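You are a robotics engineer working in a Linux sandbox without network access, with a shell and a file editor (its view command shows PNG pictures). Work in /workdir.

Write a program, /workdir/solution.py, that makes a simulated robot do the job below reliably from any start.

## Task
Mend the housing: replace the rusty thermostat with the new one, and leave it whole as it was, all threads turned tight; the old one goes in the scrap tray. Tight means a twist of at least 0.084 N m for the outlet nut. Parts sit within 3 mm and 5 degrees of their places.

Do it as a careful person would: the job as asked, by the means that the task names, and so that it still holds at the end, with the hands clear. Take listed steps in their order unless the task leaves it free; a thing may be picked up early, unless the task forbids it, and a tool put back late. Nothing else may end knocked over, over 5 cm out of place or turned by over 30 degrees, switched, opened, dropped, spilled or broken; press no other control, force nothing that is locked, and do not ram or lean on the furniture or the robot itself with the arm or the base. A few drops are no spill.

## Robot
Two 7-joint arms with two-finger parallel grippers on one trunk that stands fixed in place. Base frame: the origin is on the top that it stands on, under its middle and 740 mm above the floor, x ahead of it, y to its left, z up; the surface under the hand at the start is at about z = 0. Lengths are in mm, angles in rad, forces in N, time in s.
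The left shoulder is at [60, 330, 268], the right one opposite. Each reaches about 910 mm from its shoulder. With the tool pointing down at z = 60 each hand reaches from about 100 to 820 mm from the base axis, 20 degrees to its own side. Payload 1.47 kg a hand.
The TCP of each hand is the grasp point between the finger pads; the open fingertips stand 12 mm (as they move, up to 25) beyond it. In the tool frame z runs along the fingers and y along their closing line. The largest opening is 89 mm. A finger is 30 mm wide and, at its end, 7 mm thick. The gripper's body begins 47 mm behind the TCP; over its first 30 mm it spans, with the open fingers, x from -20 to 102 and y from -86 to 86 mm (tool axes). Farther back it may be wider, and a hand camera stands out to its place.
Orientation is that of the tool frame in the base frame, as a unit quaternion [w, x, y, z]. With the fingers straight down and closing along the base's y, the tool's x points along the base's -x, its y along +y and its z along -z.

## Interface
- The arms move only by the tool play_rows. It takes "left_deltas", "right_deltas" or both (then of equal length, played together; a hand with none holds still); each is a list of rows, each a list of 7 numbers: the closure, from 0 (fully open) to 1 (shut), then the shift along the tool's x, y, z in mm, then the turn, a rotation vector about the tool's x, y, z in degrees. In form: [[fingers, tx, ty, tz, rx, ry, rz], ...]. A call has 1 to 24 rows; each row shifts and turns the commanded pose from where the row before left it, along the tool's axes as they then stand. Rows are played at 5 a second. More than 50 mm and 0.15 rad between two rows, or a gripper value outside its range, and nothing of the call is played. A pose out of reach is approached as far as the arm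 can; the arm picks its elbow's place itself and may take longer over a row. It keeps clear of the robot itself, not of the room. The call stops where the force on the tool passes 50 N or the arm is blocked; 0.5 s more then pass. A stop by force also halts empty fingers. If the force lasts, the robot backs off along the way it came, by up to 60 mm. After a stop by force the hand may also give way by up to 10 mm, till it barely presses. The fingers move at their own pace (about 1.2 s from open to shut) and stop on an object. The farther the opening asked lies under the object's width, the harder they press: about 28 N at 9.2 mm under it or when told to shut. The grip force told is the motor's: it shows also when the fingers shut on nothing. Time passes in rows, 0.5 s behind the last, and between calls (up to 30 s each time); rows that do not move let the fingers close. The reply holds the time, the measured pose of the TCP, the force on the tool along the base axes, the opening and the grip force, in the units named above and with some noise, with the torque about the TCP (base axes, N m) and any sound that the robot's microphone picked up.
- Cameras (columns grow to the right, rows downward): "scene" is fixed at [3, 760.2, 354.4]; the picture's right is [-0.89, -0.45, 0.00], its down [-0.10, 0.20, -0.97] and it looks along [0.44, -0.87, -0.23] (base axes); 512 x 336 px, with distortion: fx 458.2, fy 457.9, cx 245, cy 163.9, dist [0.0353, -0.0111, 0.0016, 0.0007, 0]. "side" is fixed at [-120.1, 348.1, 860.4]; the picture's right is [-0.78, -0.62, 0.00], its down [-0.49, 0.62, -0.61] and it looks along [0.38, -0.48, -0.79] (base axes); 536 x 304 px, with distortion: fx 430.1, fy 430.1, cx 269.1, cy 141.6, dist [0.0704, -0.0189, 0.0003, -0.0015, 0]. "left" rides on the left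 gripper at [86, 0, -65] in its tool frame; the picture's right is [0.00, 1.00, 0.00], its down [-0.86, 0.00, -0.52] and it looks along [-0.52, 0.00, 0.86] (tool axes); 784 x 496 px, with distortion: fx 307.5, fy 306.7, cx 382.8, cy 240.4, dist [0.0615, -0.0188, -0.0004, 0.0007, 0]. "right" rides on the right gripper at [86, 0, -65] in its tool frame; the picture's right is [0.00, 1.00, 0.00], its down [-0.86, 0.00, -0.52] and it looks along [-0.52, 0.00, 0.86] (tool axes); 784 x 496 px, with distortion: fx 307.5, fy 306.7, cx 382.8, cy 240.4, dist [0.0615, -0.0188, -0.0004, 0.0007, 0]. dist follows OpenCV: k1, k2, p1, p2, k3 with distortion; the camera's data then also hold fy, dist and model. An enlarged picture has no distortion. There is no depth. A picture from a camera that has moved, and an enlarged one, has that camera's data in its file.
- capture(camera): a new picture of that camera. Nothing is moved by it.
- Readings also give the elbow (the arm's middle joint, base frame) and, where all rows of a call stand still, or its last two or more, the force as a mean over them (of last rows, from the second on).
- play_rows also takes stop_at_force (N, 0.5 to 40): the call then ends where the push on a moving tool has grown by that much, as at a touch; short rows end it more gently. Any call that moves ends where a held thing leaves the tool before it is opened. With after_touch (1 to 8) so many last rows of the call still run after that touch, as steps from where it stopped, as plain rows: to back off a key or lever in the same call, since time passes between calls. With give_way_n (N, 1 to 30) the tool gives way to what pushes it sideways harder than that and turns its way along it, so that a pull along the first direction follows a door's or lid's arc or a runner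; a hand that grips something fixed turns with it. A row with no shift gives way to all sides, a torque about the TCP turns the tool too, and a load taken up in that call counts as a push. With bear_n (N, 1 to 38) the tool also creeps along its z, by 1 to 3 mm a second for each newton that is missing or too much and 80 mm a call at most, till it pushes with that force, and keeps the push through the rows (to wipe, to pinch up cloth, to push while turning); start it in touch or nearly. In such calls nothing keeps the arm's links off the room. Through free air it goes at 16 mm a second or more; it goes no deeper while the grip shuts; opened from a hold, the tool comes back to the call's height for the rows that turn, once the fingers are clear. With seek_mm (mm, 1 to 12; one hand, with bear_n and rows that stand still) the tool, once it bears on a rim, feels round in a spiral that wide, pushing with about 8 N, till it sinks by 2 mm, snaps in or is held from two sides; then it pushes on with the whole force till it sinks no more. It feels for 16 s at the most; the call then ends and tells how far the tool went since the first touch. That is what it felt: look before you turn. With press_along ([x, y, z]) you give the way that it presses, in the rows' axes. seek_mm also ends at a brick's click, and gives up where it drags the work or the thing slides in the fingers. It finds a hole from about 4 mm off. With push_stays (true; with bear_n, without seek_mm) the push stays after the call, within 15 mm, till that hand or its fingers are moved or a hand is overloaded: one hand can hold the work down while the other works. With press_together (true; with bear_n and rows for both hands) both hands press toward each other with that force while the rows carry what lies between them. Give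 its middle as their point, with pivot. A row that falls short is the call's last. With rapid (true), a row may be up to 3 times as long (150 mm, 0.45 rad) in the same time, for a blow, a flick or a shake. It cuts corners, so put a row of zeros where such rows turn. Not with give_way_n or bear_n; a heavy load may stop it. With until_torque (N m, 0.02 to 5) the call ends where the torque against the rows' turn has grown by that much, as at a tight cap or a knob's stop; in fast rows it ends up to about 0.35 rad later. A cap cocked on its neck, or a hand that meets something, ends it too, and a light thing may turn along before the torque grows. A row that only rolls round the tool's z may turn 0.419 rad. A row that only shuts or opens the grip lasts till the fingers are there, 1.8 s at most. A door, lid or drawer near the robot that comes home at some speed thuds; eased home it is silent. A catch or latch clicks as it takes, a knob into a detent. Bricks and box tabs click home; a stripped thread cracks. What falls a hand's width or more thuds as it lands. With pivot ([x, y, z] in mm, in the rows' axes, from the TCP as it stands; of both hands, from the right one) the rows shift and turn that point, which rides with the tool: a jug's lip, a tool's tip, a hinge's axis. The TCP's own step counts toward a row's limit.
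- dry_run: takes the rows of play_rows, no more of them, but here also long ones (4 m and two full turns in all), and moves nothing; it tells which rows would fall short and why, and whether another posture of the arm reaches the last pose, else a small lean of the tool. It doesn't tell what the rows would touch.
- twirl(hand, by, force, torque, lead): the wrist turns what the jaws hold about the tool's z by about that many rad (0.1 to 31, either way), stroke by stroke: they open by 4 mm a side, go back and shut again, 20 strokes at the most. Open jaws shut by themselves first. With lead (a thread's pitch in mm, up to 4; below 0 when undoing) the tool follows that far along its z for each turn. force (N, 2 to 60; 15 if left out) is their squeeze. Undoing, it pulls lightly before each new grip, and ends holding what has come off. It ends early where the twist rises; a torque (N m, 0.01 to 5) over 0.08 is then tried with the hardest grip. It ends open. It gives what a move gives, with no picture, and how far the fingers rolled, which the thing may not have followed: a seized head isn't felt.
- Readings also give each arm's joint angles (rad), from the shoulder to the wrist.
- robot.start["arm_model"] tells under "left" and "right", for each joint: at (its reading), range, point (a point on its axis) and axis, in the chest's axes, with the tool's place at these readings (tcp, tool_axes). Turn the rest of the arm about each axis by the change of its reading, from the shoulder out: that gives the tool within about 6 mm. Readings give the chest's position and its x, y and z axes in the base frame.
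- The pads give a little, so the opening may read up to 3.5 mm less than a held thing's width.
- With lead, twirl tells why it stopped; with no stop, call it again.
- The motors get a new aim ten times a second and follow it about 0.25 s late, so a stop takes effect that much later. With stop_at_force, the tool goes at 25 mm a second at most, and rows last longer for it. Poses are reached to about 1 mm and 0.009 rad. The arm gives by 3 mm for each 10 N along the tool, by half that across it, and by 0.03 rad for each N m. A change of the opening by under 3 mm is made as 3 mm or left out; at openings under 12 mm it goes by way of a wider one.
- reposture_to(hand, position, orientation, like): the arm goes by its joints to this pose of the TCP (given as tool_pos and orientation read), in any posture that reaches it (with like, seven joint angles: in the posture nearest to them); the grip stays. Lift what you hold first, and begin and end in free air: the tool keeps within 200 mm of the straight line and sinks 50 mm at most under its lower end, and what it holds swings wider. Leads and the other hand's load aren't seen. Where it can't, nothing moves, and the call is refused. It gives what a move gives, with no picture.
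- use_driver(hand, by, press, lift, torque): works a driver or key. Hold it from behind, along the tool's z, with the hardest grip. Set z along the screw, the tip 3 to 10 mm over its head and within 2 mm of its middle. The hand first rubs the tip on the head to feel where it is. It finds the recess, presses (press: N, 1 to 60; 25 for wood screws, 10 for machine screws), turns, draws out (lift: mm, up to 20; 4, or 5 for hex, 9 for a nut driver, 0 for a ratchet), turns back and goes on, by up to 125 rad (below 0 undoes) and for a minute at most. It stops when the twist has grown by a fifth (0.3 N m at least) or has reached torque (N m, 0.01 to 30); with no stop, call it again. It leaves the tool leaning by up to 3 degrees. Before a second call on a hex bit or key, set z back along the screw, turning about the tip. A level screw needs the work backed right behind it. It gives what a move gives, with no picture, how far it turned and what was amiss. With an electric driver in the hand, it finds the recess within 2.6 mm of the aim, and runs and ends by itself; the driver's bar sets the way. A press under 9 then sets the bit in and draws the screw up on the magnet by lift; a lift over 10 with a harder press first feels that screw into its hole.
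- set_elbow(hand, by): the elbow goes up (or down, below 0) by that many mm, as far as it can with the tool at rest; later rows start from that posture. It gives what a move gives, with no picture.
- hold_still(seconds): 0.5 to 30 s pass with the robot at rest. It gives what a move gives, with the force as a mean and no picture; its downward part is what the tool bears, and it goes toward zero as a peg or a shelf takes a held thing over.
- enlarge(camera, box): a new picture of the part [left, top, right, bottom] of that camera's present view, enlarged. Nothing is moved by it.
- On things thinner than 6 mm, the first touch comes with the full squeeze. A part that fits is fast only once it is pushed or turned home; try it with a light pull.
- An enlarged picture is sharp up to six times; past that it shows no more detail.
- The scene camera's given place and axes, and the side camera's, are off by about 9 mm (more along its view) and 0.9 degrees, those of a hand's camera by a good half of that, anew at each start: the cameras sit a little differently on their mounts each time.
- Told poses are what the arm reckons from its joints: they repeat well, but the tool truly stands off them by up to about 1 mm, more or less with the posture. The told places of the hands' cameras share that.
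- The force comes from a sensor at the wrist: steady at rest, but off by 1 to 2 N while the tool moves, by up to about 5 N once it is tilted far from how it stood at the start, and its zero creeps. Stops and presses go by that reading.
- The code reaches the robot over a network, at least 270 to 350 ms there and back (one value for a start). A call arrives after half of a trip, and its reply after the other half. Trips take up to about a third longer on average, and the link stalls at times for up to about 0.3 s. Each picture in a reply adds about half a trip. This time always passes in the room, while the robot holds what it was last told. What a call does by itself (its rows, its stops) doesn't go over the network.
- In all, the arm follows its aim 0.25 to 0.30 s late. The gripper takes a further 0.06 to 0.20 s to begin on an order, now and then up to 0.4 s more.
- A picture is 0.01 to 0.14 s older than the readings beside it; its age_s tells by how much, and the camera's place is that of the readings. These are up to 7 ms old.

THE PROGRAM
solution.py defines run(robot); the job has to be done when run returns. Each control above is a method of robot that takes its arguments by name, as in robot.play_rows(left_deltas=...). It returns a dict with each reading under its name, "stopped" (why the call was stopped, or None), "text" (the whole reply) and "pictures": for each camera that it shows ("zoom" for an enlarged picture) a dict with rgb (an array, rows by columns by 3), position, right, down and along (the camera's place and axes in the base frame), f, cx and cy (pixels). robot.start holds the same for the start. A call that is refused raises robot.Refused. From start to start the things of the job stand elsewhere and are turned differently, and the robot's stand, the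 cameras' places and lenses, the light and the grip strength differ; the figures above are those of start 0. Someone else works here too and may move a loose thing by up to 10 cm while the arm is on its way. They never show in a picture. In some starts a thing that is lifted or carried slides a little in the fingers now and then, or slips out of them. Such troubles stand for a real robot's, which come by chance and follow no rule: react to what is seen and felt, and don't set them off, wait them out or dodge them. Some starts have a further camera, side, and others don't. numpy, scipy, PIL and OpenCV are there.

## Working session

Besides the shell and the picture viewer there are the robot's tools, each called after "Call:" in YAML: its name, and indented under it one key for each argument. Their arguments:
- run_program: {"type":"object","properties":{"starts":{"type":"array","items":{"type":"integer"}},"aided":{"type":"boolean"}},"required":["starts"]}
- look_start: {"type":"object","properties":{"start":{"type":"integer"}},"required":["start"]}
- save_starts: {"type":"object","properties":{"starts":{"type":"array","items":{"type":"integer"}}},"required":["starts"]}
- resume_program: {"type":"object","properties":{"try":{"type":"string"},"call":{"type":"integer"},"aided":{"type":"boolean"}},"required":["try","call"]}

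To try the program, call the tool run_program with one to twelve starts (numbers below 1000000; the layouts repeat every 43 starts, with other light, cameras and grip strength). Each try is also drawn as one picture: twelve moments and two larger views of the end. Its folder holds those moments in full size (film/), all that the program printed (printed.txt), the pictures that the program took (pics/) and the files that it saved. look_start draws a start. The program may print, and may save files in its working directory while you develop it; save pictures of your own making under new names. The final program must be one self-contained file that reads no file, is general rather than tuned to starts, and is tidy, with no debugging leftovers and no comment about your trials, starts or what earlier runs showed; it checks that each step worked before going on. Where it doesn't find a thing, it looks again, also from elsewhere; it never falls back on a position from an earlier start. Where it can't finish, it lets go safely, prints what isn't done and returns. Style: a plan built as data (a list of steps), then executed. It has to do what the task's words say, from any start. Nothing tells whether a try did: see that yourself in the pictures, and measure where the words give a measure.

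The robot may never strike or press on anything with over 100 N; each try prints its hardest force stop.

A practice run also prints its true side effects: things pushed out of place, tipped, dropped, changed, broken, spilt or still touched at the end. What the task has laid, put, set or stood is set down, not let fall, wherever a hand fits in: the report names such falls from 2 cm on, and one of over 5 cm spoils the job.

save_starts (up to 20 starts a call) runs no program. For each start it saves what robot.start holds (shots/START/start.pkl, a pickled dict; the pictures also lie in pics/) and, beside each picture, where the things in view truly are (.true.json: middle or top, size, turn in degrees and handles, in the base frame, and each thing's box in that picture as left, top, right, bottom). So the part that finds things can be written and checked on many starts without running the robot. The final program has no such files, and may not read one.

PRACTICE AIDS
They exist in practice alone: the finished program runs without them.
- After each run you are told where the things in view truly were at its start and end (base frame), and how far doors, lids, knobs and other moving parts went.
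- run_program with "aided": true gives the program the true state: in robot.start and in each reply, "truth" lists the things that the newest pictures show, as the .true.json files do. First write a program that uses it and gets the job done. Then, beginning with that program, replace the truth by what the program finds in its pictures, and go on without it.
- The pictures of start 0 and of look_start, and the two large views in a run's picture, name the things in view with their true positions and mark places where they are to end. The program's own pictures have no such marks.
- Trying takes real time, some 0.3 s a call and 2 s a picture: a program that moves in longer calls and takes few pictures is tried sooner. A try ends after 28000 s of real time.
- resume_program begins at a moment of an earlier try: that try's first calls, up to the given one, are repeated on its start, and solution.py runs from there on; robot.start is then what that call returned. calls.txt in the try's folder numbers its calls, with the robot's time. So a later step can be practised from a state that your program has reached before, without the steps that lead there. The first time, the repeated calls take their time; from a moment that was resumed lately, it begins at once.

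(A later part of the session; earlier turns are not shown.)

```bash
cd /workdir && cat src/00_head.py src/10_solids.py src/20_view.py
```

```text
"""Replace the rusty thermostat of the housing with the new one.

One arm does the job with its hand camera. Parts are found by their colours and
then measured by fitting the edges of simple solid models to the pictures.
Lengths are in mm, angles in degrees, and a pose is a 4 x 4 matrix.
"""
import contextlib
import dataclasses
import functools
import itertools
import math

import cv2
import numpy as np
from scipy.optimize import least_squares
from scipy.spatial.transform import Rotation


# ---------------------------------------------------------------- poses

DOWN = np.array([0.0, 0.0, -1.0])


def pose_of(position=(0, 0, 0), turn=(0, 0, 0)):
    """The pose with this position and rotation vector."""
    pose = np.eye(4)
    pose[:3, :3] = Rotation.from_rotvec(turn, degrees=True).as_matrix()
    pose[:3, 3] = position
    return pose


def upright(x, y, z, yaw=0.0):
    return pose_of((x, y, z), (0, 0, yaw))


def pointing_down(position, yaw, pitch=0.0):
    """A tool pose; at yaw 0 the camera is on the -x side, and pitch leans the fingers to it."""
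    return upright(*position, yaw) @ pose_of(turn=(0, 180 + pitch, 0))


def shifted(pose, dx=0.0, dy=0.0, dz=0.0):
    return pose_of((dx, dy, dz)) @ pose


def nudged(pose, step):
    """The pose shifted by step[:3] and turned about its own origin by step[3:], in base axes."""
    moved = pose_of(turn=step[3:6]) @ pose
    moved[:3, 3] = pose[:3, 3] + step[:3]
    return moved


def inverse(pose):
    return np.linalg.inv(pose)


def apply(pose, points):
    return np.asarray(points, float) @ pose[:3, :3].T + pose[:3, 3]


def turn_of(pose):
    return Rotation.from_matrix(pose[:3, :3]).as_rotvec(degrees=True)


def yaw_of(pose):
    return math.degrees(math.atan2(-pose[0, 1], pose[1, 1]))


def tilt_of(pose):
    return math.degrees(math.acos(np.clip(pose[2, 2], -1, 1)))


def lean_of(tool):
    """How far a tool points away from straight down."""
    return 180 - tilt_of(tool)


def swing(start, end):
    """The rotation vector of the shortest turn from one direction to another."""
    axis = np.cross(start, end)
    angle = math.degrees(math.atan2(length(axis), np.dot(start, end)))
    return angle * (unit(axis) if length(axis) > 1e-9 else unit(np.cross(start, (0, 1, 0.01))))


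def wrap(angle, period=360.0):
    return (angle + period / 2) % period - period / 2


def length(vector):
    return float(np.linalg.norm(vector))


def unit(vectors):
    return vectors / (np.linalg.norm(vectors, axis=-1, keepdims=True) + 1e-12)


def apart(a, b):
    """The level distance between two poses."""
    return length(a[:2, 3] - b[:2, 3])


# ---------------------------------------------------------------- models of the parts

FULL_OPENING = 88.8
STUD = 49.0
STUD_TOP = 98.5


def ring(z, *circles, sides=40):
    """The outline at height z that is drawn tight round circles (x, y, radius)."""
    angles = (np.arange(sides) + 0.5) * 2 * math.pi / sides
    ways = np.c_[np.cos(angles), np.sin(angles)]
    circles = np.array(circles, float)
    outer = circles[np.argmax(ways @ circles[:, :2].T + circles[:, 2], axis=1)]
    radii = outer[:, 2:] / math.cos(math.pi / sides)
    return np.c_[outer[:, :2] + radii * ways, np.full(sides, float(z))]


def oblong(z, x0, x1, y0, y1, radius=0.0):
    corners = [(x, y, radius) for x in (x0 + radius, x1 - radius) for y in (y0 + radius, y1 - radius)]
    if radius:
        return ring(z, *corners, sides=24)
    return np.array([(x1, y1, z), (x0, y1, z), (x0, y0, z), (x1, y0, z)], float)


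def edge_points(starts, ends, faces_a, faces_b, sharp):
    """Rows of point, direction, the two faces' normals and sharpness, about 2 mm apart."""
    counts = np.maximum(1, np.round(np.linalg.norm(ends - starts, axis=1) / 2.03)).astype(int)
    index = np.repeat(np.arange(len(starts)), counts)
    share = np.concatenate([(np.arange(n) + 0.5) / n for n in counts])[:, None]
    way = (ends - starts)[index]
    sharp = np.broadcast_to(sharp, len(starts))
    return np.c_[starts[index] + share * way, unit(way), faces_a[index], faces_b[index], sharp[index]]


class Model:
    """Convex solids that hide one another, their edges, and patches of colour."""

    def __init__(self, solids=(), edges=None, patches=()):
        self.solids = list(solids)
        self.edges = np.zeros((0, 13)) if edges is None else edges
        self.patches = list(patches)

    def __add__(self, other):
        return Model(self.solids + other.solids, np.r_[self.edges, other.edges], self.patches + other.patches)

    def at(self, pose):
        turn, edges = pose[:3, :3], self.edges.copy()
        edges[:, :12] = (edges[:, :12].reshape(-1, 3) @ turn.T).reshape(-1, 12)
        edges[:, :3] += pose[:3, 3]
        back = inverse(pose)
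        return Model([planes @ back for planes in self.solids], edges,
                     [(colour, apply(pose, points)) for colour, points in self.patches])

    def blind(self):
        """The same solids as a mere screen."""
        return Model(self.solids)

    def hides(self, points, eye):
        hidden = np.zeros(len(points), bool)
        for planes in self.solids:
            height = points @ planes[:, :3].T + planes[:, 3] + 0.1
            rate = (eye - points) @ planes[:, :3].T + 1e-9
            crossing = -height / rate
            enters = np.where(rate < 0, crossing, 0).max(axis=1)
            leaves = np.where(rate > 0, crossing, 1).min(axis=1)
            hidden |= np.maximum(enters, 0) < np.minimum(leaves, 1)
        return hidden

    def bottom(self, pose):
        """The height of its lowest point at a pose."""
        return (self.edges[:, :3] @ pose[2, :3]).min() + pose[2, 3]

    def gap(self, points):
        """About how far the nearest of the points is from the solids; below 0 inside."""
        return min((points @ planes[:, :3].T + planes[:, 3]).max(axis=1).min() for planes in self.solids)

    def outline(self, eye):
        """The edge rows that are seen from a place."""
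        sight = unit(eye - self.edges[:, :3])
        a = (self.edges[:, 6:9] * sight).sum(axis=1) > 0
        b = (self.edges[:, 9:12] * sight).sum(axis=1) > 0
        sharp = self.edges[:, 12]
        edges = self.edges[((a != b) & (sharp >= 0)) | (a & b & (sharp > 0))]
        return edges[~self.hides(edges[:, :3], eye)]


def solid(low, high, rims=(0, 1)):
    """The body between two rings; a rim shows always (1), as an outline only (0) or never (-1)."""
    after = lambda rows: np.roll(rows, -1, axis=0)
    sides = unit(np.cross(after(high) - low, high - after(low)))
    caps = [sign * unit(np.cross(r - r.mean(axis=0), after(r) - r).sum(axis=0))
            for sign, r in ((-1, low), (1, high))]
    normals = np.r_[sides, caps]
    planes = np.c_[normals, -(normals @ np.r_[low, high].T).max(axis=1)]
    edges = [edge_points(r, after(r), sides, np.tile(cap, (len(r), 1)), rim)
             for r, cap, rim in zip((low, high), caps, rims)]
    corner = (sides * after(sides)).sum(axis=1) < 0.7
    edges.append(edge_points(after(low), after(high), sides, after(sides), corner))
    return Model([planes], np.concatenate(edges))


def prism(outline, top, rims=(0, 1)):
    return solid(outline, np.c_[outline[:, :2], np.full(len(outline), float(top))], rims)


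def hole(outline, facing=-DOWN):
    """A line on a level face."""
    normals = np.tile(facing, (len(outline), 1))
    return Model(edges=edge_points(outline, np.roll(outline, -1, axis=0), normals, normals, 1))


def patch(colour, *points):
    return Model(patches=[(colour, np.concatenate([np.atleast_2d(p) for p in points]).astype(float))])


def total(models):
    return sum(models, Model())


def dots(z, radius, x=0.0, y=0.0, count=8):
    return ring(z, (x, y, radius), sides=count)


def flange(z):
    return ring(z, (0, 0, 35.9), (-STUD, 0, 11.9), (STUD, 0, 11.9), sides=64)


def stud_model():
    shank = prism(dots(62, 3.8, count=16), 97, (0, 0))
    return shank + solid(dots(97, 3.8, count=16), dots(STUD_TOP, 3, count=16), (-1, 1))


def housing_model():
    """Origin on the table between the studs, x along them, y away from the blue sensor."""
    corners = [(x, y) for x in (-1, 1) for y in (-1, 1)]
    return (prism(oblong(0, -70, 70, -50, 50, 14.5), 11, (-1, 1))
            + total(hole(dots(11, 4.25, 56 * x, 36 * y, 16)) for x, y in corners)
            + prism(dots(11, 32.8, count=40), 50, (-1, -1))
            + prism(flange(50), 62) + hole(dots(62, 27.5, count=40))
            + total(stud_model().at(upright(x, 0, 0)) for x in (-STUD, STUD))
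            + prism(dots(30, 7.2, count=20), 57.3).at(pose_of((0, 0, 28), (90, 0, 0)))
            + patch("metal", [(a * x, b * y, 11) for x, y in corners for a, b in ((64, 22), (42, 44))])
            + patch("table", [(a * x, b * y, 0) for x, y in corners for a, b in ((88, 30), (82, 60), (45, 68))]))


def gasket_model():
    return (prism(flange(0), 3) + hole(dots(3, 22.5, count=32))
            + prism(oblong(0, -12, 12, -60, -20, 5.4), 3, (-1, 1))
            + patch("green", oblong(3, -7, 7, -55, -43)))


def gasket_alone():
    return (patch("green", dots(3, 29)) + total(patch("green", [(x * 38, 0, 3), (x * 56, 0, 3)]) for x in (-1, 1))
            + patch("table", dots(0, 14, count=4)) + patch("table", [(0, 44, 0), (0, 54, 0), (-23, -48, 0), (23, -48, 0)]))


def outlet_model():
    section = lambda radius: dots(0, radius, count=32)
    bend = [pose_of((0, 15, 34), (-angle, 0, 0)) @ pose_of((0, -15, 0)) for angle in np.linspace(0, 81.8, 6)]
    path = [pose_of((0, 0, 30.5))] + bend + [bend[-1] @ pose_of((0, 0, 47.7))]
    boss = prism(dots(8, 10.4, count=28), 19.3) + hole(dots(19.3, 4.6, count=20)) + hole(dots(0, 4.6, count=20), DOWN)
    return (prism(flange(0), 8) + hole(dots(0, 23.5, count=32), DOWN)
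            + total(boss.at(upright(x, 0, 0)) for x in (-STUD, STUD))
            + prism(dots(8, 28.2, count=40), 18.3, (0, 0))
            + solid(dots(18.3, 28.2, count=40), dots(30.5, 15.8, count=40), (-1, -1))
            + total(solid(apply(a, section(15.8)), apply(b, section(15.8)), (-1, -1))
                    for a, b in zip(path, path[1:]))
            + prism(section(16.9), 5, (0, 0)).at(path[-1])
            + patch("metal", [(x, y, 50 + y / 7) for x in (-8, 8) for y in (10, 25, 40, 55)])
            + patch("metal", [(x * a, y, z) for x in (-1, 1)
                              for a, y, z in ((55, 0, 15), (34, 8, 8), (34, -8, 8), (20, -15, 15))]))


def outlet_alone():
    return patch("table", [(x * a, y, 8) for x in (-1, 1) for a, y in ((72, 0), (48, -38), (18, -52), (48, 40))])


def nut_model():
    return (prism(dots(0, 8.3, count=24), 0.8, (-1, 1)) + prism(dots(0.8, 6.5, count=6), 10.3)
            + hole(dots(10.3, 4.1, count=16)) + hole(dots(0, 4.1, count=16), DOWN))


def thermostat_model():
    return (prism(dots(24.3, 27, count=60), 26.5)
            + prism(dots(0, 14.3, count=32), 2, (0, 0)) + prism(dots(2, 14, count=16), 24.3).blind()
            + solid(dots(26.5, 18.6, count=40), dots(30.5, 16, count=40), (1, 1))
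            + solid(oblong(26.5, -19, 19, -6, 6), oblong(42.2, -13, 13, -6, 6), (-1, 1)))


def tray_model():
    return (solid(oblong(0, -73, 73, -73, 73, 11), oblong(27, -75, 75, -75, 75, 11))
            + patch("brass", oblong(15, -60, 60, -60, 60), dots(15, 55))
            + patch("table", oblong(15, -92, 92, -50, 50), oblong(15, -50, 50, -92, 92)))


def blob(colour, z, inner, outer):
    """Patches for a lump of one colour that stands alone on the table."""
    return patch(colour, dots(z, inner), dots(z, inner / 2, count=4)) + patch("table", dots(z, outer, count=12))


# ---------------------------------------------------------------- pictures

def colour_classes(rgb):
    """For each kind of surface, which pixels have its colour; the table's blue sets the balance."""
    red, green, blue = np.log(cv2.GaussianBlur(rgb, (0, 0), 0.8) + 6).transpose(2, 0, 1)
    warm, leafy, light = red - blue, green - (red + blue) / 2, (red + green + blue) / 3
    lit = light[::4, ::4] > np.percentile(light[::4, ::4], 45)
    bluest = lit & (warm[::4, ::4] <= np.percentile(warm[::4, ::4][lit], 35))
    warm, leafy, light = (a - np.median(a[::4, ::4][bluest]) for a in (warm, leafy, light))
    brass = ((warm > 0.8) & (leafy > 0.1)) | ((warm > 0.5) & (leafy > 0.06) & (light > 0.55))
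    glare = rgb.max(axis=2) > 238
    rust = (warm > 0.65) & (leafy < 0.08) & ~brass
    return {"table": (warm < 0.31) & (np.abs(leafy) < 0.12) & (light > -1.4) & (light < 0.55),
            "metal": ((warm > 0.3) & (warm < 0.65) & (np.abs(leafy) < 0.1)) | glare,
            "green": (warm < 0.6) & (leafy > 0.15),
            "brass": brass | glare,
            "rust": rust,
            "low": brass | rust}


class View:
    """A picture with its camera's pose and the things that stand in its way."""

    def __init__(self, picture, pose, screen, tool=None):
        self.pose, self.screen, self.tool = pose, screen, tool
        self.focal = np.array([picture["f"], picture.get("fy", picture["f"])])
        self.centre = np.array([picture["cx"], picture["cy"]])
        self.dist = np.array(picture.get("dist", np.zeros(5)), float)
        self.rgb = np.asarray(picture["rgb"])
        self.size = np.array(self.rgb.shape[1::-1])
        smooth = cv2.GaussianBlur(self.rgb.astype(np.float32), (0, 0), 0.6)
        self.tone = np.log(smooth + 25)
        self.colours = colour_classes(smooth)

    @property
    def eye(self):
        return self.pose[:3, 3]

    def project(self, points, pose=None):
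        """Pixel places; points outside the field of view go far off the picture."""
        pose = self.pose if pose is None else pose
        local = (points - pose[:3, 3]) @ pose[:3, :3]
        depth = np.maximum(local[:, 2], 1e-3)
        x, y = local[:, 0] / depth, local[:, 1] / depth
        k1, k2, p1, p2, _ = self.dist
        r = np.minimum(x * x + y * y, 3.0)
        gain = 1 + k1 * r + k2 * r * r
        x, y = np.clip(x, -9, 9), np.clip(y, -9, 9)
        bent = np.c_[x * gain + 2 * p1 * x * y + p2 * (r + 2 * x * x),
                     y * gain + 2 * p2 * x * y + p1 * (r + 2 * y * y)]
        return bent * self.focal + self.centre

    def inside(self, pixels, margin=2):
        return ((pixels > margin) & (pixels < self.size - 1 - margin)).all(axis=1)

    def sample(self, image, points, unseen=0.0):
        """What a map of the picture holds at the pixels of points."""
        pixels = self.project(points)
        shown = self.inside(pixels)
        columns, rows = np.round(pixels[shown]).astype(int).T
        found = np.full(len(points), unseen, np.float32)
        found[shown] = np.where(self.covered[rows, columns], unseen, image[rows, columns])
        return found

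    def has(self, colour, points, unseen=0.0):
        """1 where a point's pixel has the colour and 0 where not."""
        return self.sample(self.colours[colour], points, unseen)

    def shade(self, model, grain=4):
        """The pixels that a model takes up."""
        columns, rows = np.meshgrid(*(np.arange(grain // 2, n, grain) for n in self.size))
        pixels = np.c_[columns.ravel(), rows.ravel()].astype(float)
        flat = cv2.undistortPoints(((pixels - self.centre) / self.focal)[:, None], np.eye(3), self.dist)[:, 0]
        far = apply(self.pose, np.c_[flat, np.ones(len(flat))] * 1000)
        mask = model.hides(far, self.eye).reshape(rows.shape).astype(np.uint8)
        return cv2.resize(mask, tuple(self.size), interpolation=cv2.INTER_NEAREST)

    def covered(self):
        return self.shade(self.screen, 8) > 0

    def contrast(self, pixels, normals, reach):
        """How strongly the colour changes across each line, every half pixel within reach."""
        offsets = np.arange(-reach - 0.5, reach + 0.6, 0.5)
        across = pixels[:, None] + offsets[:, None] * normals[:, None]
        along = (normals[:, ::-1] * (1, -1))[:, None]
        tone = sum(cv2.remap(self.tone, (across + k * along).astype(np.float32), None, cv2.INTER_LINEAR,
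                             borderMode=cv2.BORDER_REPLICATE) for k in (-1, 0, 1)) / 3
        change = tone[:, 2:] - tone[:, :-2]
        grey = change.mean(axis=2)
        return np.sqrt(grey ** 2 + 3 * ((change - grey[..., None]) ** 2).sum(axis=2))


class Lines:
    """The edges of a model that a view should show, and the contrast found across them."""

    def __init__(self, view, model, pose, reach, screen):
        edges = model.outline(apply(inverse(pose), view.eye))
        points, ways = apply(pose, edges[:, :3]), edges[:, 3:6] @ pose[:3, :3].T
        pixels = view.project(points)
        along = view.project(points + 0.1 * ways) - pixels
        shown = view.inside(pixels, 4) & (np.linalg.norm(along, axis=1) > 0.02)
        shown[shown] = ~(view.screen + screen).hides(points[shown], view.eye)
        self.view, self.reach, self.origin = view, reach, pose[:3, 3]
        self.points, self.pixels = points[shown], pixels[shown]
        self.normals = unit(along[shown])[:, ::-1] * (1, -1)
        self.contrast = (view.contrast(self.pixels, self.normals, reach) if shown.any()
                         else np.zeros((0, int(4 * reach + 1))))

    def slopes(self):
        """Pixels across each line for a shift by 1 mm and a turn by 1 degree about each axis."""
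        moves = [*np.eye(3), *(np.cross(axis, self.points - self.origin) * math.pi / 180 for axis in np.eye(3))]
        return np.stack([((self.view.project(self.points + 0.1 * move) - self.pixels) * self.normals).sum(axis=1)
                         for move in moves], axis=1) * 10

    def matches(self):
        """For each line, the offset of the likeliest edge in the picture and how clear it is."""
        c = self.contrast
        offsets = np.arange(1, c.shape[1] - 1) * 0.5 - self.reach
        before, middle, after = c[:, :-2], c[:, 1:-1], c[:, 2:]
        peaks = np.where((middle >= before) & (middle > after), middle, 0)
        best = np.argmax(np.sqrt(peaks) * np.exp(-(offsets / self.reach) ** 2), axis=1)
        pick = lambda table: table[np.arange(len(best)), best]
        bend = np.minimum(pick(before) - 2 * pick(middle) + pick(after), -1e-6)
        fine = np.clip(0.25 * (pick(before) - pick(after)) / bend, -0.25, 0.25)
        return offsets[best] + fine, np.clip((pick(peaks) - 0.02) / 0.06, 0, 1)


def robust_step(slopes, offsets, clarity, spread, drift):
    """The least-squares step that brings lines onto their edges, held by a prior."""
    step = np.zeros(slopes.shape[1])
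    for scale in (2.0, 1.2, 0.8, 0.6):
        weights = clarity / (1 + ((offsets - slopes @ step) / scale) ** 2) ** 2
        prior = 1 / np.maximum(spread, 1e-4) ** 2
        step = np.linalg.solve(slopes.T @ (slopes * weights[:, None]) + np.diag(prior),
                               slopes.T @ (weights * offsets) - prior * drift)
    return step


def best_step(lines, spread):
    """The step within the spread that lays the lines on the most contrast."""
    slopes = np.concatenate([l.slopes() for l in lines])
    contrast = np.minimum(np.concatenate([l.contrast for l in lines]), 0.12).astype(np.float32)
    reach, rows = lines[0].reach, np.arange(len(slopes))[:, None]
    random, step = np.random.default_rng(0), np.zeros(6)
    for share in (1.0, 0.5, 0.25, 0.12):
        blur = cv2.GaussianBlur(contrast, (31, 1), 0.5 + 0.5 * share * reach)
        blur[:, [0, -1]] = contrast.mean()
        trials = np.r_[[step], step + share * spread * random.normal(size=(500, 6))]
        columns = np.clip(np.round(2 * (slopes @ trials.T + reach)), 0, 4 * reach).astype(int)
        step = trials[np.argmax(blur[rows, columns].sum(axis=0))]
    return step


def fit(model, pose, views, spread, screen=Model(), reaches=(14, 6, 3, 2, 2)):
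    """Refine a pose on the model's edges. Returns it and the share of the edges that were found.

    spread tells how far off the pose may be: mm along and degrees about the base axes."""
    spread, drift, support = np.array(spread, float), np.zeros(6), 0.0
    for reach in reaches:
        lines = [Lines(view, model, pose, reach, screen) for view in views]
        if sum(len(l.points) for l in lines) < 15:
            return pose, 0.0
        if reach > 4:
            step = best_step(lines, spread * reach / reaches[0])
        else:
            slopes = np.concatenate([l.slopes() for l in lines])
            offsets, clarity = np.concatenate([l.matches() for l in lines], axis=1)
            step = robust_step(slopes, offsets, clarity, spread, drift)
            support = float(np.mean(clarity * np.clip(1.6 - np.abs(offsets - slopes @ step), 0, 1)))
        pose, drift = nudged(pose, step), drift + step
    return pose, support


def likely_places(view, model, around, radius, yaws, cell, count=3):
    """The upright poses near a place at which a picture best shows the model's colours."""
    margin = int(max(np.abs(points[:, :2]).max() for _, points in model.patches) * 1.5 / cell) + 1
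    side = 2 * int(radius / cell) + 1
    steps = (np.arange(side + 2 * margin) - side // 2 - margin) * cell
    xs, ys = np.meshgrid(around[0] + steps, around[1] + steps, indexing="ij")

    @functools.cache
    def layer(colour, z):
        found = view.has(colour, np.c_[xs.ravel(), ys.ravel(), np.full(xs.size, z)], unseen=0.3)
        return cv2.GaussianBlur(found.reshape(xs.shape), (0, 0), 0.6)

    def agreement(colour, points):
        cells = np.round(points[:, :2] / cell).astype(int) + margin
        return sum(layer(colour, 6.0 * round(z / 6))[i:i + side, j:j + side]
                   for (i, j), z in zip(cells, points[:, 2])) / len(points)

    scores = np.array([math.prod(0.1 + agreement(colour, apply(upright(0, 0, 0, yaw), points))
                                 for colour, points in model.patches) for yaw in yaws])
    best, places = scores.max(axis=0), []
    for _ in range(count):
        i, j = np.unravel_index(np.argmax(best), best.shape)
        if best[i, j] < 0.55 ** len(model.patches):
            break
        places.append(upright(xs[i + margin, 0], ys[0, j + margin], 0, yaws[np.argmax(scores[:, i, j])]))
        best[max(0, i - 5):i + 6, max(0, j - 5):j + 6] = 0
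    return places


class Traces:
    """Where a picture shows a colour, apart from the known things that have it too."""

    def __init__(self, view, colour, twins, screen):
        shown = cv2.morphologyEx(view.colours[colour].astype(np.uint8), cv2.MORPH_OPEN, np.ones((3, 3), np.uint8))
        self.view = view
        self.own = shown > cv2.dilate(view.shade(view.screen + twins), np.ones((9, 9), np.uint8))
        self.astray = cv2.distanceTransform(1 - (shown | view.shade(screen)), cv2.DIST_L2, 3)

    def pixels_near(self, place, size, count=50):
        """Some of the colour's pixels round a place, and how many pixels make a mm there."""
        scale = self.view.focal[0] / ((place - self.view.eye) @ self.view.pose[:3, 2])
        pixels = np.argwhere(self.own)[:, ::-1]
        pixels = pixels[np.linalg.norm(pixels - self.view.project(place[None]), axis=1) < size * scale]
        return pixels[::len(pixels) // count + 1].astype(np.float32), scale


def lumps(traces, size, around, radius, allowed):
    """Places where the pictures agree on a lump of about this radius, the likeliest first."""
    cell, found = max(2.0, size / 12), []
    steps = np.arange(-radius, radius, cell)
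    grid = np.stack(np.meshgrid(around[0] + steps, around[1] + steps, indexing="ij"), axis=-1)
    weight = allowed(grid) * np.exp(-np.linalg.norm(grid - around[:2], axis=2) / 400)
    heights, scores = np.arange(5, 105, 6) if len(traces) > 1 else [size / 2], []
    for z in heights:
        points = np.c_[grid.reshape(-1, 2), np.full(weight.size, z)]
        layer = math.prod(trace.view.sample(trace.own, points) for trace in traces).reshape(weight.shape)
        middle, wide = (cv2.GaussianBlur(layer, (0, 0), share * size / cell) for share in (0.5, 1.5))
        scores.append((middle - 1.3 * wide) * weight * (1 - z / 500))
    best, levels = np.max(scores, axis=0), np.argmax(scores, axis=0)
    while best.max() > 0.03 and len(found) < 5:
        index = np.unravel_index(np.argmax(best), best.shape)
        found.append(np.append(grid[index], heights[levels[index]]))
        best[np.linalg.norm(grid - grid[index], axis=2) < 1.5 * size] = 0
    return found


def tumbled(model, traces, place, size):
    """Poses, turned any way, in which a model about fills its colour's pixels round a place."""
    points = model.edges[::len(model.edges) // 110 + 1, :3]
    middle, random = points.mean(axis=0), np.random.default_rng(0)
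    targets = [trace.pixels_near(place, 1.4 * size) for trace in traces]

    def misfit(turns, places):
        world = ((points - middle) @ turns.inv().as_matrix() + places[:, None]).reshape(-1, 3)
        costs = np.maximum(-world[:, 2].reshape(len(places), -1).min(axis=1) - 2, 0)
        for trace, (pixels, scale) in zip(traces, targets):
            astray = trace.view.sample(trace.astray, world, 2.0).reshape(len(places), -1)
            costs += np.minimum(astray / scale, size / 4).mean(axis=1)
            shown = trace.view.project(world).astype(np.float32).reshape(len(places), -1, 2)
            for x, y in pixels:
                gaps = np.sqrt(((shown[..., 0] - x) ** 2 + (shown[..., 1] - y) ** 2).min(axis=1))
                costs += np.minimum(gaps / scale, size / 4) / len(pixels)
        return costs

    turns = Rotation.from_quat(random.normal(size=(3000, 4)))
    places = place + 0.1 * size * random.normal(size=(3000, 3))
    costs, brood = misfit(turns, places), 24
    for count, spread in zip((60, 60, 50, 40, 30, 24, 20, 16, 14, 12, 12, 12), np.geomspace(0.3, 0.04, 12)):
        parents = np.repeat(np.argsort(costs)[:count], brood)
        steps = spread * random.normal(size=(len(parents), 6)) * (np.arange(len(parents)) % brood > 0)[:, None]
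        turns, places = Rotation.from_rotvec(steps[:, 3:] / 2) * turns[parents], places[parents] + steps[:, :3] * size / 3
        costs = misfit(turns, places)
        best = costs.reshape(count, brood).argmin(axis=1) + brood * np.arange(count)
        turns, places, costs = turns[best], places[best], costs[best]
    return [pose_of(at, turn) @ pose_of(-middle) for at, turn in zip(places, turns.as_rotvec(degrees=True))]


def fingertip(opening):
    """How far the fingers reach beyond the TCP."""
    return 25 - max(0.0, opening - 30) ** 2 / 300


@functools.lru_cache
def fingers(opening):
    """The room that the fingers take up, in tool axes."""
    tip, inner = fingertip(opening) + 1, opening / 2 - 0.5
    finger = (solid(oblong(-12, -17, 18, inner, inner + 19), oblong(tip, -16, 16, inner, inner + 9))
              + solid(oblong(-47, -20, 22, inner, inner + 52), oblong(-12, -17, 20, inner, inner + 21)))
    return (finger + finger.at(upright(0, 0, 0, 180))).blind()


@functools.lru_cache
def gripper(opening):
    """The fingers and the body behind them."""
    return fingers(opening) + prism(oblong(-80, -22, 104, -45, 45), -44).blind()
```

```bash
cd /workdir && cat src/25_parts.py src/30_arm.py
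```

```text
# ---------------------------------------------------------------- the parts

@dataclasses.dataclass(frozen=True, eq=False)
class Grasp:
    tool: np.ndarray                # the tool's pose in the part's axes
    width: float                    # between the shut jaws
    opening: float                  # of the jaws on the way there
    hover: float = 45.0             # how far before it the fingers are still clear of the part


@dataclasses.dataclass(frozen=True, eq=False)
class Part:
    """A thing of the job. Its seat is a pose in the housing's axes."""
    name: str
    model: Model
    alone: Model = Model()          # colours that show only where it stands alone on the table
    period: float = 360.0           # it looks the same when turned by this much
    round: bool = False             # its colours don't tell how it is turned
    radius: float = 70.0            # the room it takes on the table
    seat: np.ndarray = None
    entry: float = 0.0              # the height over its seat at which it first meets the housing
    grasp: Grasp = None
    # for a part that has fallen:
    downs: tuple = ()               # which of its directions may point down when it has come to rest
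    pinches: tuple = ()             # where it can be had: middle, closing direction, width, depths on the pads
    sway: float = 0.0               # the tilt from which it rocks back when let go

    @property
    def colour(self):
        return (self.model + self.alone).patches[0][0]

    @property
    def size(self):
        """How far it reaches from its middle."""
        points = self.model.edges[:, :3]
        return np.linalg.norm(points - points.mean(axis=0), axis=1).max()

    def shows(self, view, pose):
        """The share of it that has its colour in a picture, if it is at a pose."""
        points = [points for colour, points in (self.model + self.alone).patches if colour == self.colour]
        return view.has(self.colour, apply(pose, np.concatenate(points))).mean()


def level_ways(count):
    return [(math.cos(angle), math.sin(angle), 0) for angle in np.arange(count) * math.pi / count]


def nut(name, x):
    return Part(name, nut_model(), blob("brass", 5, 5, 16), period=60, round=True, radius=25,
                seat=upright(x, 0, 85), entry=13.5, grasp=Grasp(pointing_down((0, 0, 26.5), 90), 13, 24, 25),
                downs=((1, 0, 0), (0, 0, 1)), sway=30,
                pinches=tuple(((0, 0, 5.3), way, 14, (4.5,)) for way in level_ways(6)))


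def thermostat(name, colour):
    return Part(name, thermostat_model(), blob(colour, 24, 17, 40), period=180, round=True, radius=45,
                seat=upright(0, 0, 35), entry=3, grasp=Grasp(pointing_down((0, 0, 56.3), 0), 12, 30),
                downs=(*((x, y, -0.49) for x, y, _ in level_ways(4)), (0, 0.6, 0.8), (0, 0, 1)), sway=6,
                pinches=(((0, 0, 37), (0, 1, 0), 12, (5.5,)),
                         *(((0, 0, 25.4), way, 54, (7, 12)) for way in level_ways(8))))


HOUSING = Part("housing", housing_model())
SENSOR = prism(dots(26, 14, count=12), 48).blind().at(pose_of((0, 0, 28), (90, 0, 0)))
TRAY = Part("scrap tray", tray_model(), period=90)
NUTS = (nut("first nut", -STUD), nut("second nut", STUD))
RUSTY = thermostat("rusty thermostat", "rust")
NEW = thermostat("new thermostat", "brass")
OUTLET = Part("outlet", outlet_model(), outlet_alone(), seat=upright(0, 0, 65), entry=33.5,
              grasp=Grasp(pointing_down((0, 8, 61), 90), 32, 52), sway=30,
              downs=((0, 0.78, -0.62), *((x * side, y, z) for side in (-1, 1)
                                         for x, y, z in ((0.33, -0.8, 0.5), (0.61, -0.15, 0.78)))),
              pinches=(*(((0, y, 47 + y / 7), (x, -z / 7, z), 32, (9, 18)) for y in (20, 40)
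                         for x, z, _ in level_ways(8)),
                       ((0, 0, 4), (0, 1, 0), 72, (8,)),
                       *(((side * STUD, 0, 9.6), (0, 0, 1), 19.3, (9,)) for side in (-1, 1))))
GASKET = Part("gasket", gasket_model(), gasket_alone(), radius=65, seat=upright(0, 0, 62), entry=36.5,
              grasp=Grasp(pointing_down((0, -51, 22), -90), 24, 33),
              pinches=(((0, -51, 1.5), (1, 0, 0), 24, (2.8,)), ((0, 26, 1.5), (0, 1, 0), 19, (2.8,))))


def grounded(part, pose):
    """The pose raised or lowered until the part touches the table."""
    return shifted(pose, dz=-part.model.bottom(pose))


@functools.cache
def rests(part):
    """The poses in which a part can lie on the table, the upright one first."""
    middle = part.model.edges[:, :3].mean(axis=0)
    return [np.eye(4)] + [grounded(part, pose_of(turn=swing(down, DOWN)) @ pose_of(-middle)) for down in part.downs]


@functools.cache
def grasps(part):
    """All the ways to pinch a part: from all round, with the middle or a corner of the pads."""
    found = []
    for middle, closing, width, depths in part.pinches:
        for sign, turn, x, depth in itertools.product((-1, 1), range(0, 360, 12), (-11, 0, 11), depths):
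            pinch = pose_of(middle, swing((0, sign, 0), closing)) @ pose_of(turn=(0, turn, 0))
            tool = pinch @ pose_of((x, 0, depth - fingertip(width)))
            if gripper(width + 5).gap(apply(inverse(tool), part.model.edges[::2, :3])) > 0:
                found.append((Grasp(tool, width, min(width + 14, FULL_OPENING)), depth - abs(x) / 2))
    return found


def colour_share(view, model, pose):
    """How well the least fitting patch of a model shows its colour."""
    if not view.inside(view.project(pose[None, :3, 3]), 15)[0]:
        return 0.0
    return min(float(view.has(colour, apply(pose, points)).mean()) for colour, points in model.patches)


def recognise(view, part, model, around, radius, screen=Model(), slack=1.0, taken=()):
    """The upright pose near a place where a part shows best, and how well (0 if nowhere).

    taken lists poses of things that look alike, each with the distance to keep from it."""
    yaws = [0] if part.round else np.arange(0, part.period, 7.5)
    best = None, 0.0
    for place in likely_places(view, model, around, radius, yaws, 2.5 if part.radius < 30 else 4):
        if any(apart(place, other) < near for other, near in taken):
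            continue
        turns = np.arange(0, part.period, 20) if part.round else [0]
        spread = (3 + 2 * slack, 3 + 2 * slack, 2 * slack, 0.2, 0.2, 6)
        rough = [fit(model, place @ upright(0, 0, 0, turn), [view], spread, screen, (14, 6, 3)) for turn in turns]
        pose, _ = max(rough, key=lambda result: result[1])
        pose, support = fit(model, pose, [view], (1, 1, slack, 0.1, 0.1, 3), screen, (5, 3, 2, 2))
        score = support * min(1.0, colour_share(view, model, pose) / 0.45)
        if score > best[1]:
            best = pose, score
    return best


def settle(part, views, guesses, screen):
    """The best of several rough poses of a part after a fit of its edges, and how well it shows."""
    shift, turn = part.size / 25, 5 + 30 / part.size
    spread = np.array([shift] * 3 + [turn] * 3)
    spins = np.arange(0, part.period, 20) if part.round else [0]
    rough = [fit(part.model, guess @ upright(0, 0, 0, spin), views, spread, screen, (10, 5, 3))
             for guess in guesses for spin in spins]
    rough.sort(key=lambda result: -result[1])
    fine = [fit(part.model, pose, views, spread / 1.5, screen, (8, 5, 3, 2, 2)) for pose, _ in rough[:4]]
    return max(((pose, support * min(1, max(part.shows(view, pose) for view in views) / 0.3)) for pose, support in fine),
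               key=lambda result: result[1])


class TableMap:
    """Where pictures have shown the bare table, and where at most something low stands on it."""
    CELL, CORNER, SHAPE = 5.0, np.array([-100.0, -600.0]), (220, 240)

    def __init__(self):
        self.cells = self.CORNER + self.CELL * np.moveaxis(np.indices(self.SHAPE), 0, -1)
        self.bare, self.low = np.zeros(self.SHAPE, bool), np.zeros(self.SHAPE, bool)

    def add(self, view):
        points = np.c_[self.cells.reshape(-1, 2), np.zeros(self.bare.size)]
        near = np.linalg.norm(points - view.eye, axis=1) < 2 * view.eye[2]
        self.bare |= (near & (view.has("table", points) > 0)).reshape(self.SHAPE)
        self.low |= (near & (view.has("low", points) > 0)).reshape(self.SHAPE)

    def distance(self, place):
        return np.linalg.norm(self.cells - place[:2], axis=2)

    def room(self, free):
        """For each cell, the distance to the nearest one that isn't free; specks don't count."""
        free = cv2.morphologyEx(np.pad(free, 3).astype(np.uint8), cv2.MORPH_CLOSE, np.ones((3, 3), np.uint8))
        return self.CELL * cv2.distanceTransform(free, cv2.DIST_L2, 5)[3:-3, 3:-3]

    def at(self, table, places):
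        index = np.clip(np.round((places - self.CORNER) / self.CELL).astype(int), 0, np.array(self.SHAPE) - 1)
        return table[index[..., 0], index[..., 1]]


# ---------------------------------------------------------------- the arm

CAMERA = pose_of((86.2, 0, -64.0), (0, -31.13, 0)) @ upright(0, 0, 0, 90)
TRAVEL_HEIGHT = 205.0
FELT_HEIGHT = 160.0
EASY_ROLL = 135.0
UPPER_ARM, FOREARM = 298.0, 351.0


def hand(opening):
    """Balls (x, y, z, radius) in tool axes that fill the camera, the fingers' links and the wrist."""
    link = 35 + opening / 2
    return np.array([(88, 0, -68, 25), (0, -link, -40, 20), (0, link, -40, 20), (0, 0, -100, 42), (0, 0, -190, 60)])


def lowest(tool, opening):
    """The height of the hand's lowest point."""
    tips = [(x, y * (opening / 2 + 7), fingertip(opening), 0) for x in (-15, 15) for y in (-1, 1)]
    balls = np.r_[tips, hand(opening)]
    return (apply(tool, balls[:, :3])[:, 2] - balls[:, 3]).min()


def backed(tool, distance):
    """The tool drawn back from a grasp, as nearly upward as the jaws allow."""
    closing = tool[:3, 1]
    return shifted(tool, *distance * unit(closing * (closing @ DOWN) - DOWN))


class Setback(Exception):
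    """Something went otherwise than planned; the step may be tried again."""


class Balk(Setback):
    """The hand met something on its way to a pose."""

    def __init__(self, tool, message):
        super().__init__(message)
        self.tool = tool


class Arm:
    """One arm: it keeps the commanded pose, and how far the tool truly stands off it."""

    def __init__(self, robot, side):
        self.robot, self.side = robot, side
        self.sign = 1 if side == "left" else -1
        self.readings = dict(robot.start)
        joint = robot.start["arm_model"][side]["point"][1]
        self.shoulder = np.add(robot.start["chest position"], np.array(joint) @ robot.start["chest axes"])
        self.command = self.told()
        self.error = np.zeros(6)
        self.opening = self.width
        self.mount = np.eye(4)

    def call(self, control, **arguments):
        try:
            reply = getattr(self.robot, control)(**arguments)
        except self.robot.Refused as refusal:
            raise Setback(f"{control} was refused: {refusal}") from refusal
        self.readings.update(reply)
        return reply

    def reading(self, name):
        return self.readings[f"{self.side}_{name}"]

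    def told(self):
        w, x, y, z = self.reading("orientation")
        return pose_of(self.reading("tool_pos"), Rotation.from_quat([x, y, z, w]).as_rotvec(degrees=True))

    @property
    def width(self):
        return float(self.reading("gripper_width"))

    @property
    def pose(self):
        return nudged(self.command, self.error)

    def easy_yaw(self, position):
        """The tool's yaw at a place with the last joint in the middle of its range."""
        x, y = np.subtract(position[:2], self.shoulder[:2])
        return math.degrees(math.atan2(y, x)) + 180

    def wrist(self, pose):
        """With the elbow up: where the wrist bends as seen from the shoulder, the forearm's
        direction, and the direction from the bend across to the tool's axis."""
        axis, top = pose[:3, 2], apply(pose, (0, 0, -247)) - self.shoulder
        forearm = unit(top * (1, 1, 0))
        for _ in range(3):
            across = unit(forearm - (forearm @ axis) * axis)
            bend = top - 76 * across
            span = length(bend)
            fold = math.acos(min(1, (span ** 2 + FOREARM ** 2 - UPPER_ARM ** 2) / (2 * FOREARM * span)))
            slope = math.asin(bend[2] / span) - fold - 0.22
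            forearm = np.append(unit(bend[:2]) * math.cos(slope), math.sin(slope))
        return bend, forearm, across

    def roll(self, pose):
        """About how far the last joint is turned from its middle at a tool pose."""
        x, y, _ = self.wrist(pose)[2] @ pose[:3, :3]
        return math.degrees(math.atan2(y, x))

    def reaches(self, pose):
        bend = self.wrist(pose)[0]
        return length(bend) < 640 and length(bend[:2]) > 70

    def flexed(self, pose):
        """How far the wrist is from being straight or bent backward, 1 at best."""
        bend, forearm, _ = self.wrist(pose)
        side = unit(np.cross(bend, DOWN))
        return pose[:3, 2] @ np.cross(side, forearm) + 0.6 * abs(pose[:3, 2] @ side)

    def row(self, shift=(0, 0, 0), turn=(0, 0, 0)):
        closure = float(np.clip(1 - self.opening / FULL_OPENING, 0, 1))
        return [closure] + [round(float(value), 1) for value in (*shift, *turn)]

    def path(self, goals, step, turn=8.2):
        """Poses from the commanded one through the goals that keep the last joint off its stops."""
        start, joint = self.command, self.sign * math.degrees(self.reading("joint angles")[6])
        for goal in goals:
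            goal = nudged(goal, -self.error)
            way, lean = goal[:3, 3] - start[:3, 3], swing(start[:3, 2], goal[:3, 2])
            spin = turn_of(inverse(pose_of(turn=lean) @ start) @ goal)[2]
            change = -spin - wrap(self.easy_yaw(goal[:3, 3]) - self.easy_yaw(start[:3, 3]))
            joint += change + wrap(self.roll(goal) - self.roll(start) - change)
            spin, joint = spin + joint - wrap(joint), wrap(joint)
            count = math.ceil(max(length(way) / step, math.hypot(spin, length(lean)) / turn, 1))
            for share in np.arange(1, count + 1) / count:
                yield nudged(start, [*way * share, *lean * share]) @ upright(0, 0, 0, spin * share)
            start = goal

    def rows_along(self, poses):
        rows, now = [], self.command
        for pose in poses:
            change = inverse(now) @ pose
            rows.append(self.row(change[:3, 3], turn_of(change)))
            now = now @ pose_of(rows[-1][1:4], rows[-1][4:])
        return rows

    def can(self, *goals):
        """Whether the arm can travel to these poses in turn."""
        way = [self.pose]
        for goal in goals:
            way += self.route(way[-1], goal, TRAVEL_HEIGHT) + [goal]
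        if min(map(self.flexed, self.path(way[1:], 150, 20))) < 0.3:
            return False
        rows = self.rows_along(self.path(way[1:], 400, 60))[:24]
        try:
            return "every row is in reach" in self.robot.dry_run(**{self.side + "_deltas": rows})["text"]
        except self.robot.Refused:
            return False

    def play(self, rows, **options):
        """Play rows. Returns why they were stopped, or None."""
        for first in range(0, len(rows), 24):
            batch, before = rows[first:first + 24], self.told()
            reply = self.call("play_rows", **{self.side + "_deltas": batch}, **options)
            end = functools.reduce(lambda pose, row: pose @ pose_of(row[1:4], row[4:]), batch, self.command)
            if reply["stopped"]:
                self.catch_up(before, end)
                return reply["stopped"]
            off = inverse(end) @ self.told()
            if length(off[:3, 3]) > 8 or length(turn_of(off)) > 6:
                self.command = self.told()
                raise Setback(f"the {self.side} arm fell short of its goal")
            self.command = end
        return None

    def catch_up(self, before, end):
        """Work out where the commanded pose was left by a call that stopped short of its end."""
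        told, way = self.told(), unit(end[:3, 3] - self.command[:3, 3])
        guess = shifted(self.command, *way * (way @ (told[:3, 3] - before[:3, 3])))
        if length(turn_of(inverse(self.command) @ end)) > 3:
            guess = nudged(guess, [0, 0, 0, 0, 0, yaw_of(told) - yaw_of(guess)])
        astray = length(guess[:3, 3] - told[:3, 3]) > 3 or length(turn_of(inverse(guess) @ told)) > 2
        self.command = told if astray else guess

    def move(self, *goals, step=45.0):
        """Go through free air."""
        stopped = self.play(self.rows_along(self.path(goals, step)))
        if stopped:
            raise Setback(f"the {self.side} arm was stopped: {stopped}")

    def raised(self, pose, height):
        """A pose raised to a height, or as far as the arm reaches."""
        poses = (shifted(pose, dz=dz) for dz in np.linspace(max(height - pose[2, 3], 0), 0, 16))
        return next(filter(self.reaches, poses), pose)

    def route(self, start, goal, height):
        """The poses on the way up from one pose and over to another."""
        way = [start, goal]
        if apart(*way) < 4 and length(turn_of(inverse(start) @ goal)) < 10:
            return []
        near, far = sorted(way, key=lambda pose: self.raised(pose, height)[2, 3], reverse=True)
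        if self.raised(far, height)[2, 3] < height - 1:
            way.insert(1, shifted(far, *(near[:2, 3] - far[:2, 3]) / 2))
        return [self.raised(pose, height) for pose in way]

    def travel(self, goal, height=TRAVEL_HEIGHT, step=45.0):
        """Go up, over and down to a pose; near the table the last stretch is felt."""
        brink = self.raised(goal, min(FELT_HEIGHT, height, goal[2, 3] + 50))
        self.move(*self.route(self.pose, goal, height), brink, step=step)
        self.raise_elbow()
        if brink[2, 3] > goal[2, 3] and self.feel(goal, 12, step=10):
            raise Balk(goal, f"the {self.side} hand met something on its way down")

    def feel(self, goal, force=4.0, step=4.0):
        """Go slowly to a pose. Returns whether something was met on the way."""
        return self.play(self.rows_along(self.path([goal], step)), stop_at_force=force) is not None

    def seek(self):
        """Feel round for the way on, with what is held bearing on a rim."""
        self.call("play_rows", **{self.side + "_deltas": [self.row()] * 2}, bear_n=6, seek_mm=3)
        self.command = self.told()

    def grip(self, opening):
        self.opening = opening
        self.play([self.row()])

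    def wait(self, seconds):
        self.call("hold_still", seconds=seconds)

    def raise_elbow(self):
        """Bring the elbow back over the line from shoulder to wrist, and unwind the arm if need be."""
        x, y = unit(self.wrist(self.command)[0][:2])
        if lean_of(self.command) < 10 and abs(np.subtract(self.reading("elbow"), self.shoulder) @ (-y, x, 0)) > 45:
            self.call("set_elbow", hand=self.side, by=150)
        if self.command[2, 3] > TRAVEL_HEIGHT - 5 and lean_of(self.command) < 10:
            self.unwind(self.command)

    def unwind(self, goal):
        """If a joint has run far from its usual place, go to an upright pose by the joints."""
        joints = self.reading("joint angles")
        if abs(joints[2]) < 1.4 and abs(joints[4]) < 1.9 and joints[5] > 0 and abs(joints[6]) < 3.03:
            return
        x, y, _ = goal[:3, 3] - self.shoulder
        like = [-self.sign * math.atan2(y, x), 0.2, 0, joints[3], 0, 1.0, self.sign * math.radians(self.roll(goal))]
        *turn, w = Rotation.from_matrix(goal[:3, :3]).as_quat().tolist()
        self.call("reposture_to", hand=self.side, position=goal[:3, 3].tolist(), orientation=[w, *turn], like=like)
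        self.command = self.told()

    def look(self, free=True):
        """A picture of the hand camera. In free air its place also tells where the tool stands."""
        picture = self.call("capture", camera=self.side)["pictures"][self.side]
        axes = Rotation.from_matrix(np.c_[picture["right"], picture["down"], picture["along"]])
        told = pose_of(picture["position"], axes.as_rotvec(degrees=True))
        tool = told @ inverse(CAMERA)
        if free:
            self.error = np.r_[tool[:3, 3] - self.command[:3, 3], turn_of(tool @ inverse(self.command))]
        return View(picture, told @ self.mount, fingers(self.width).at(tool), tool)
```

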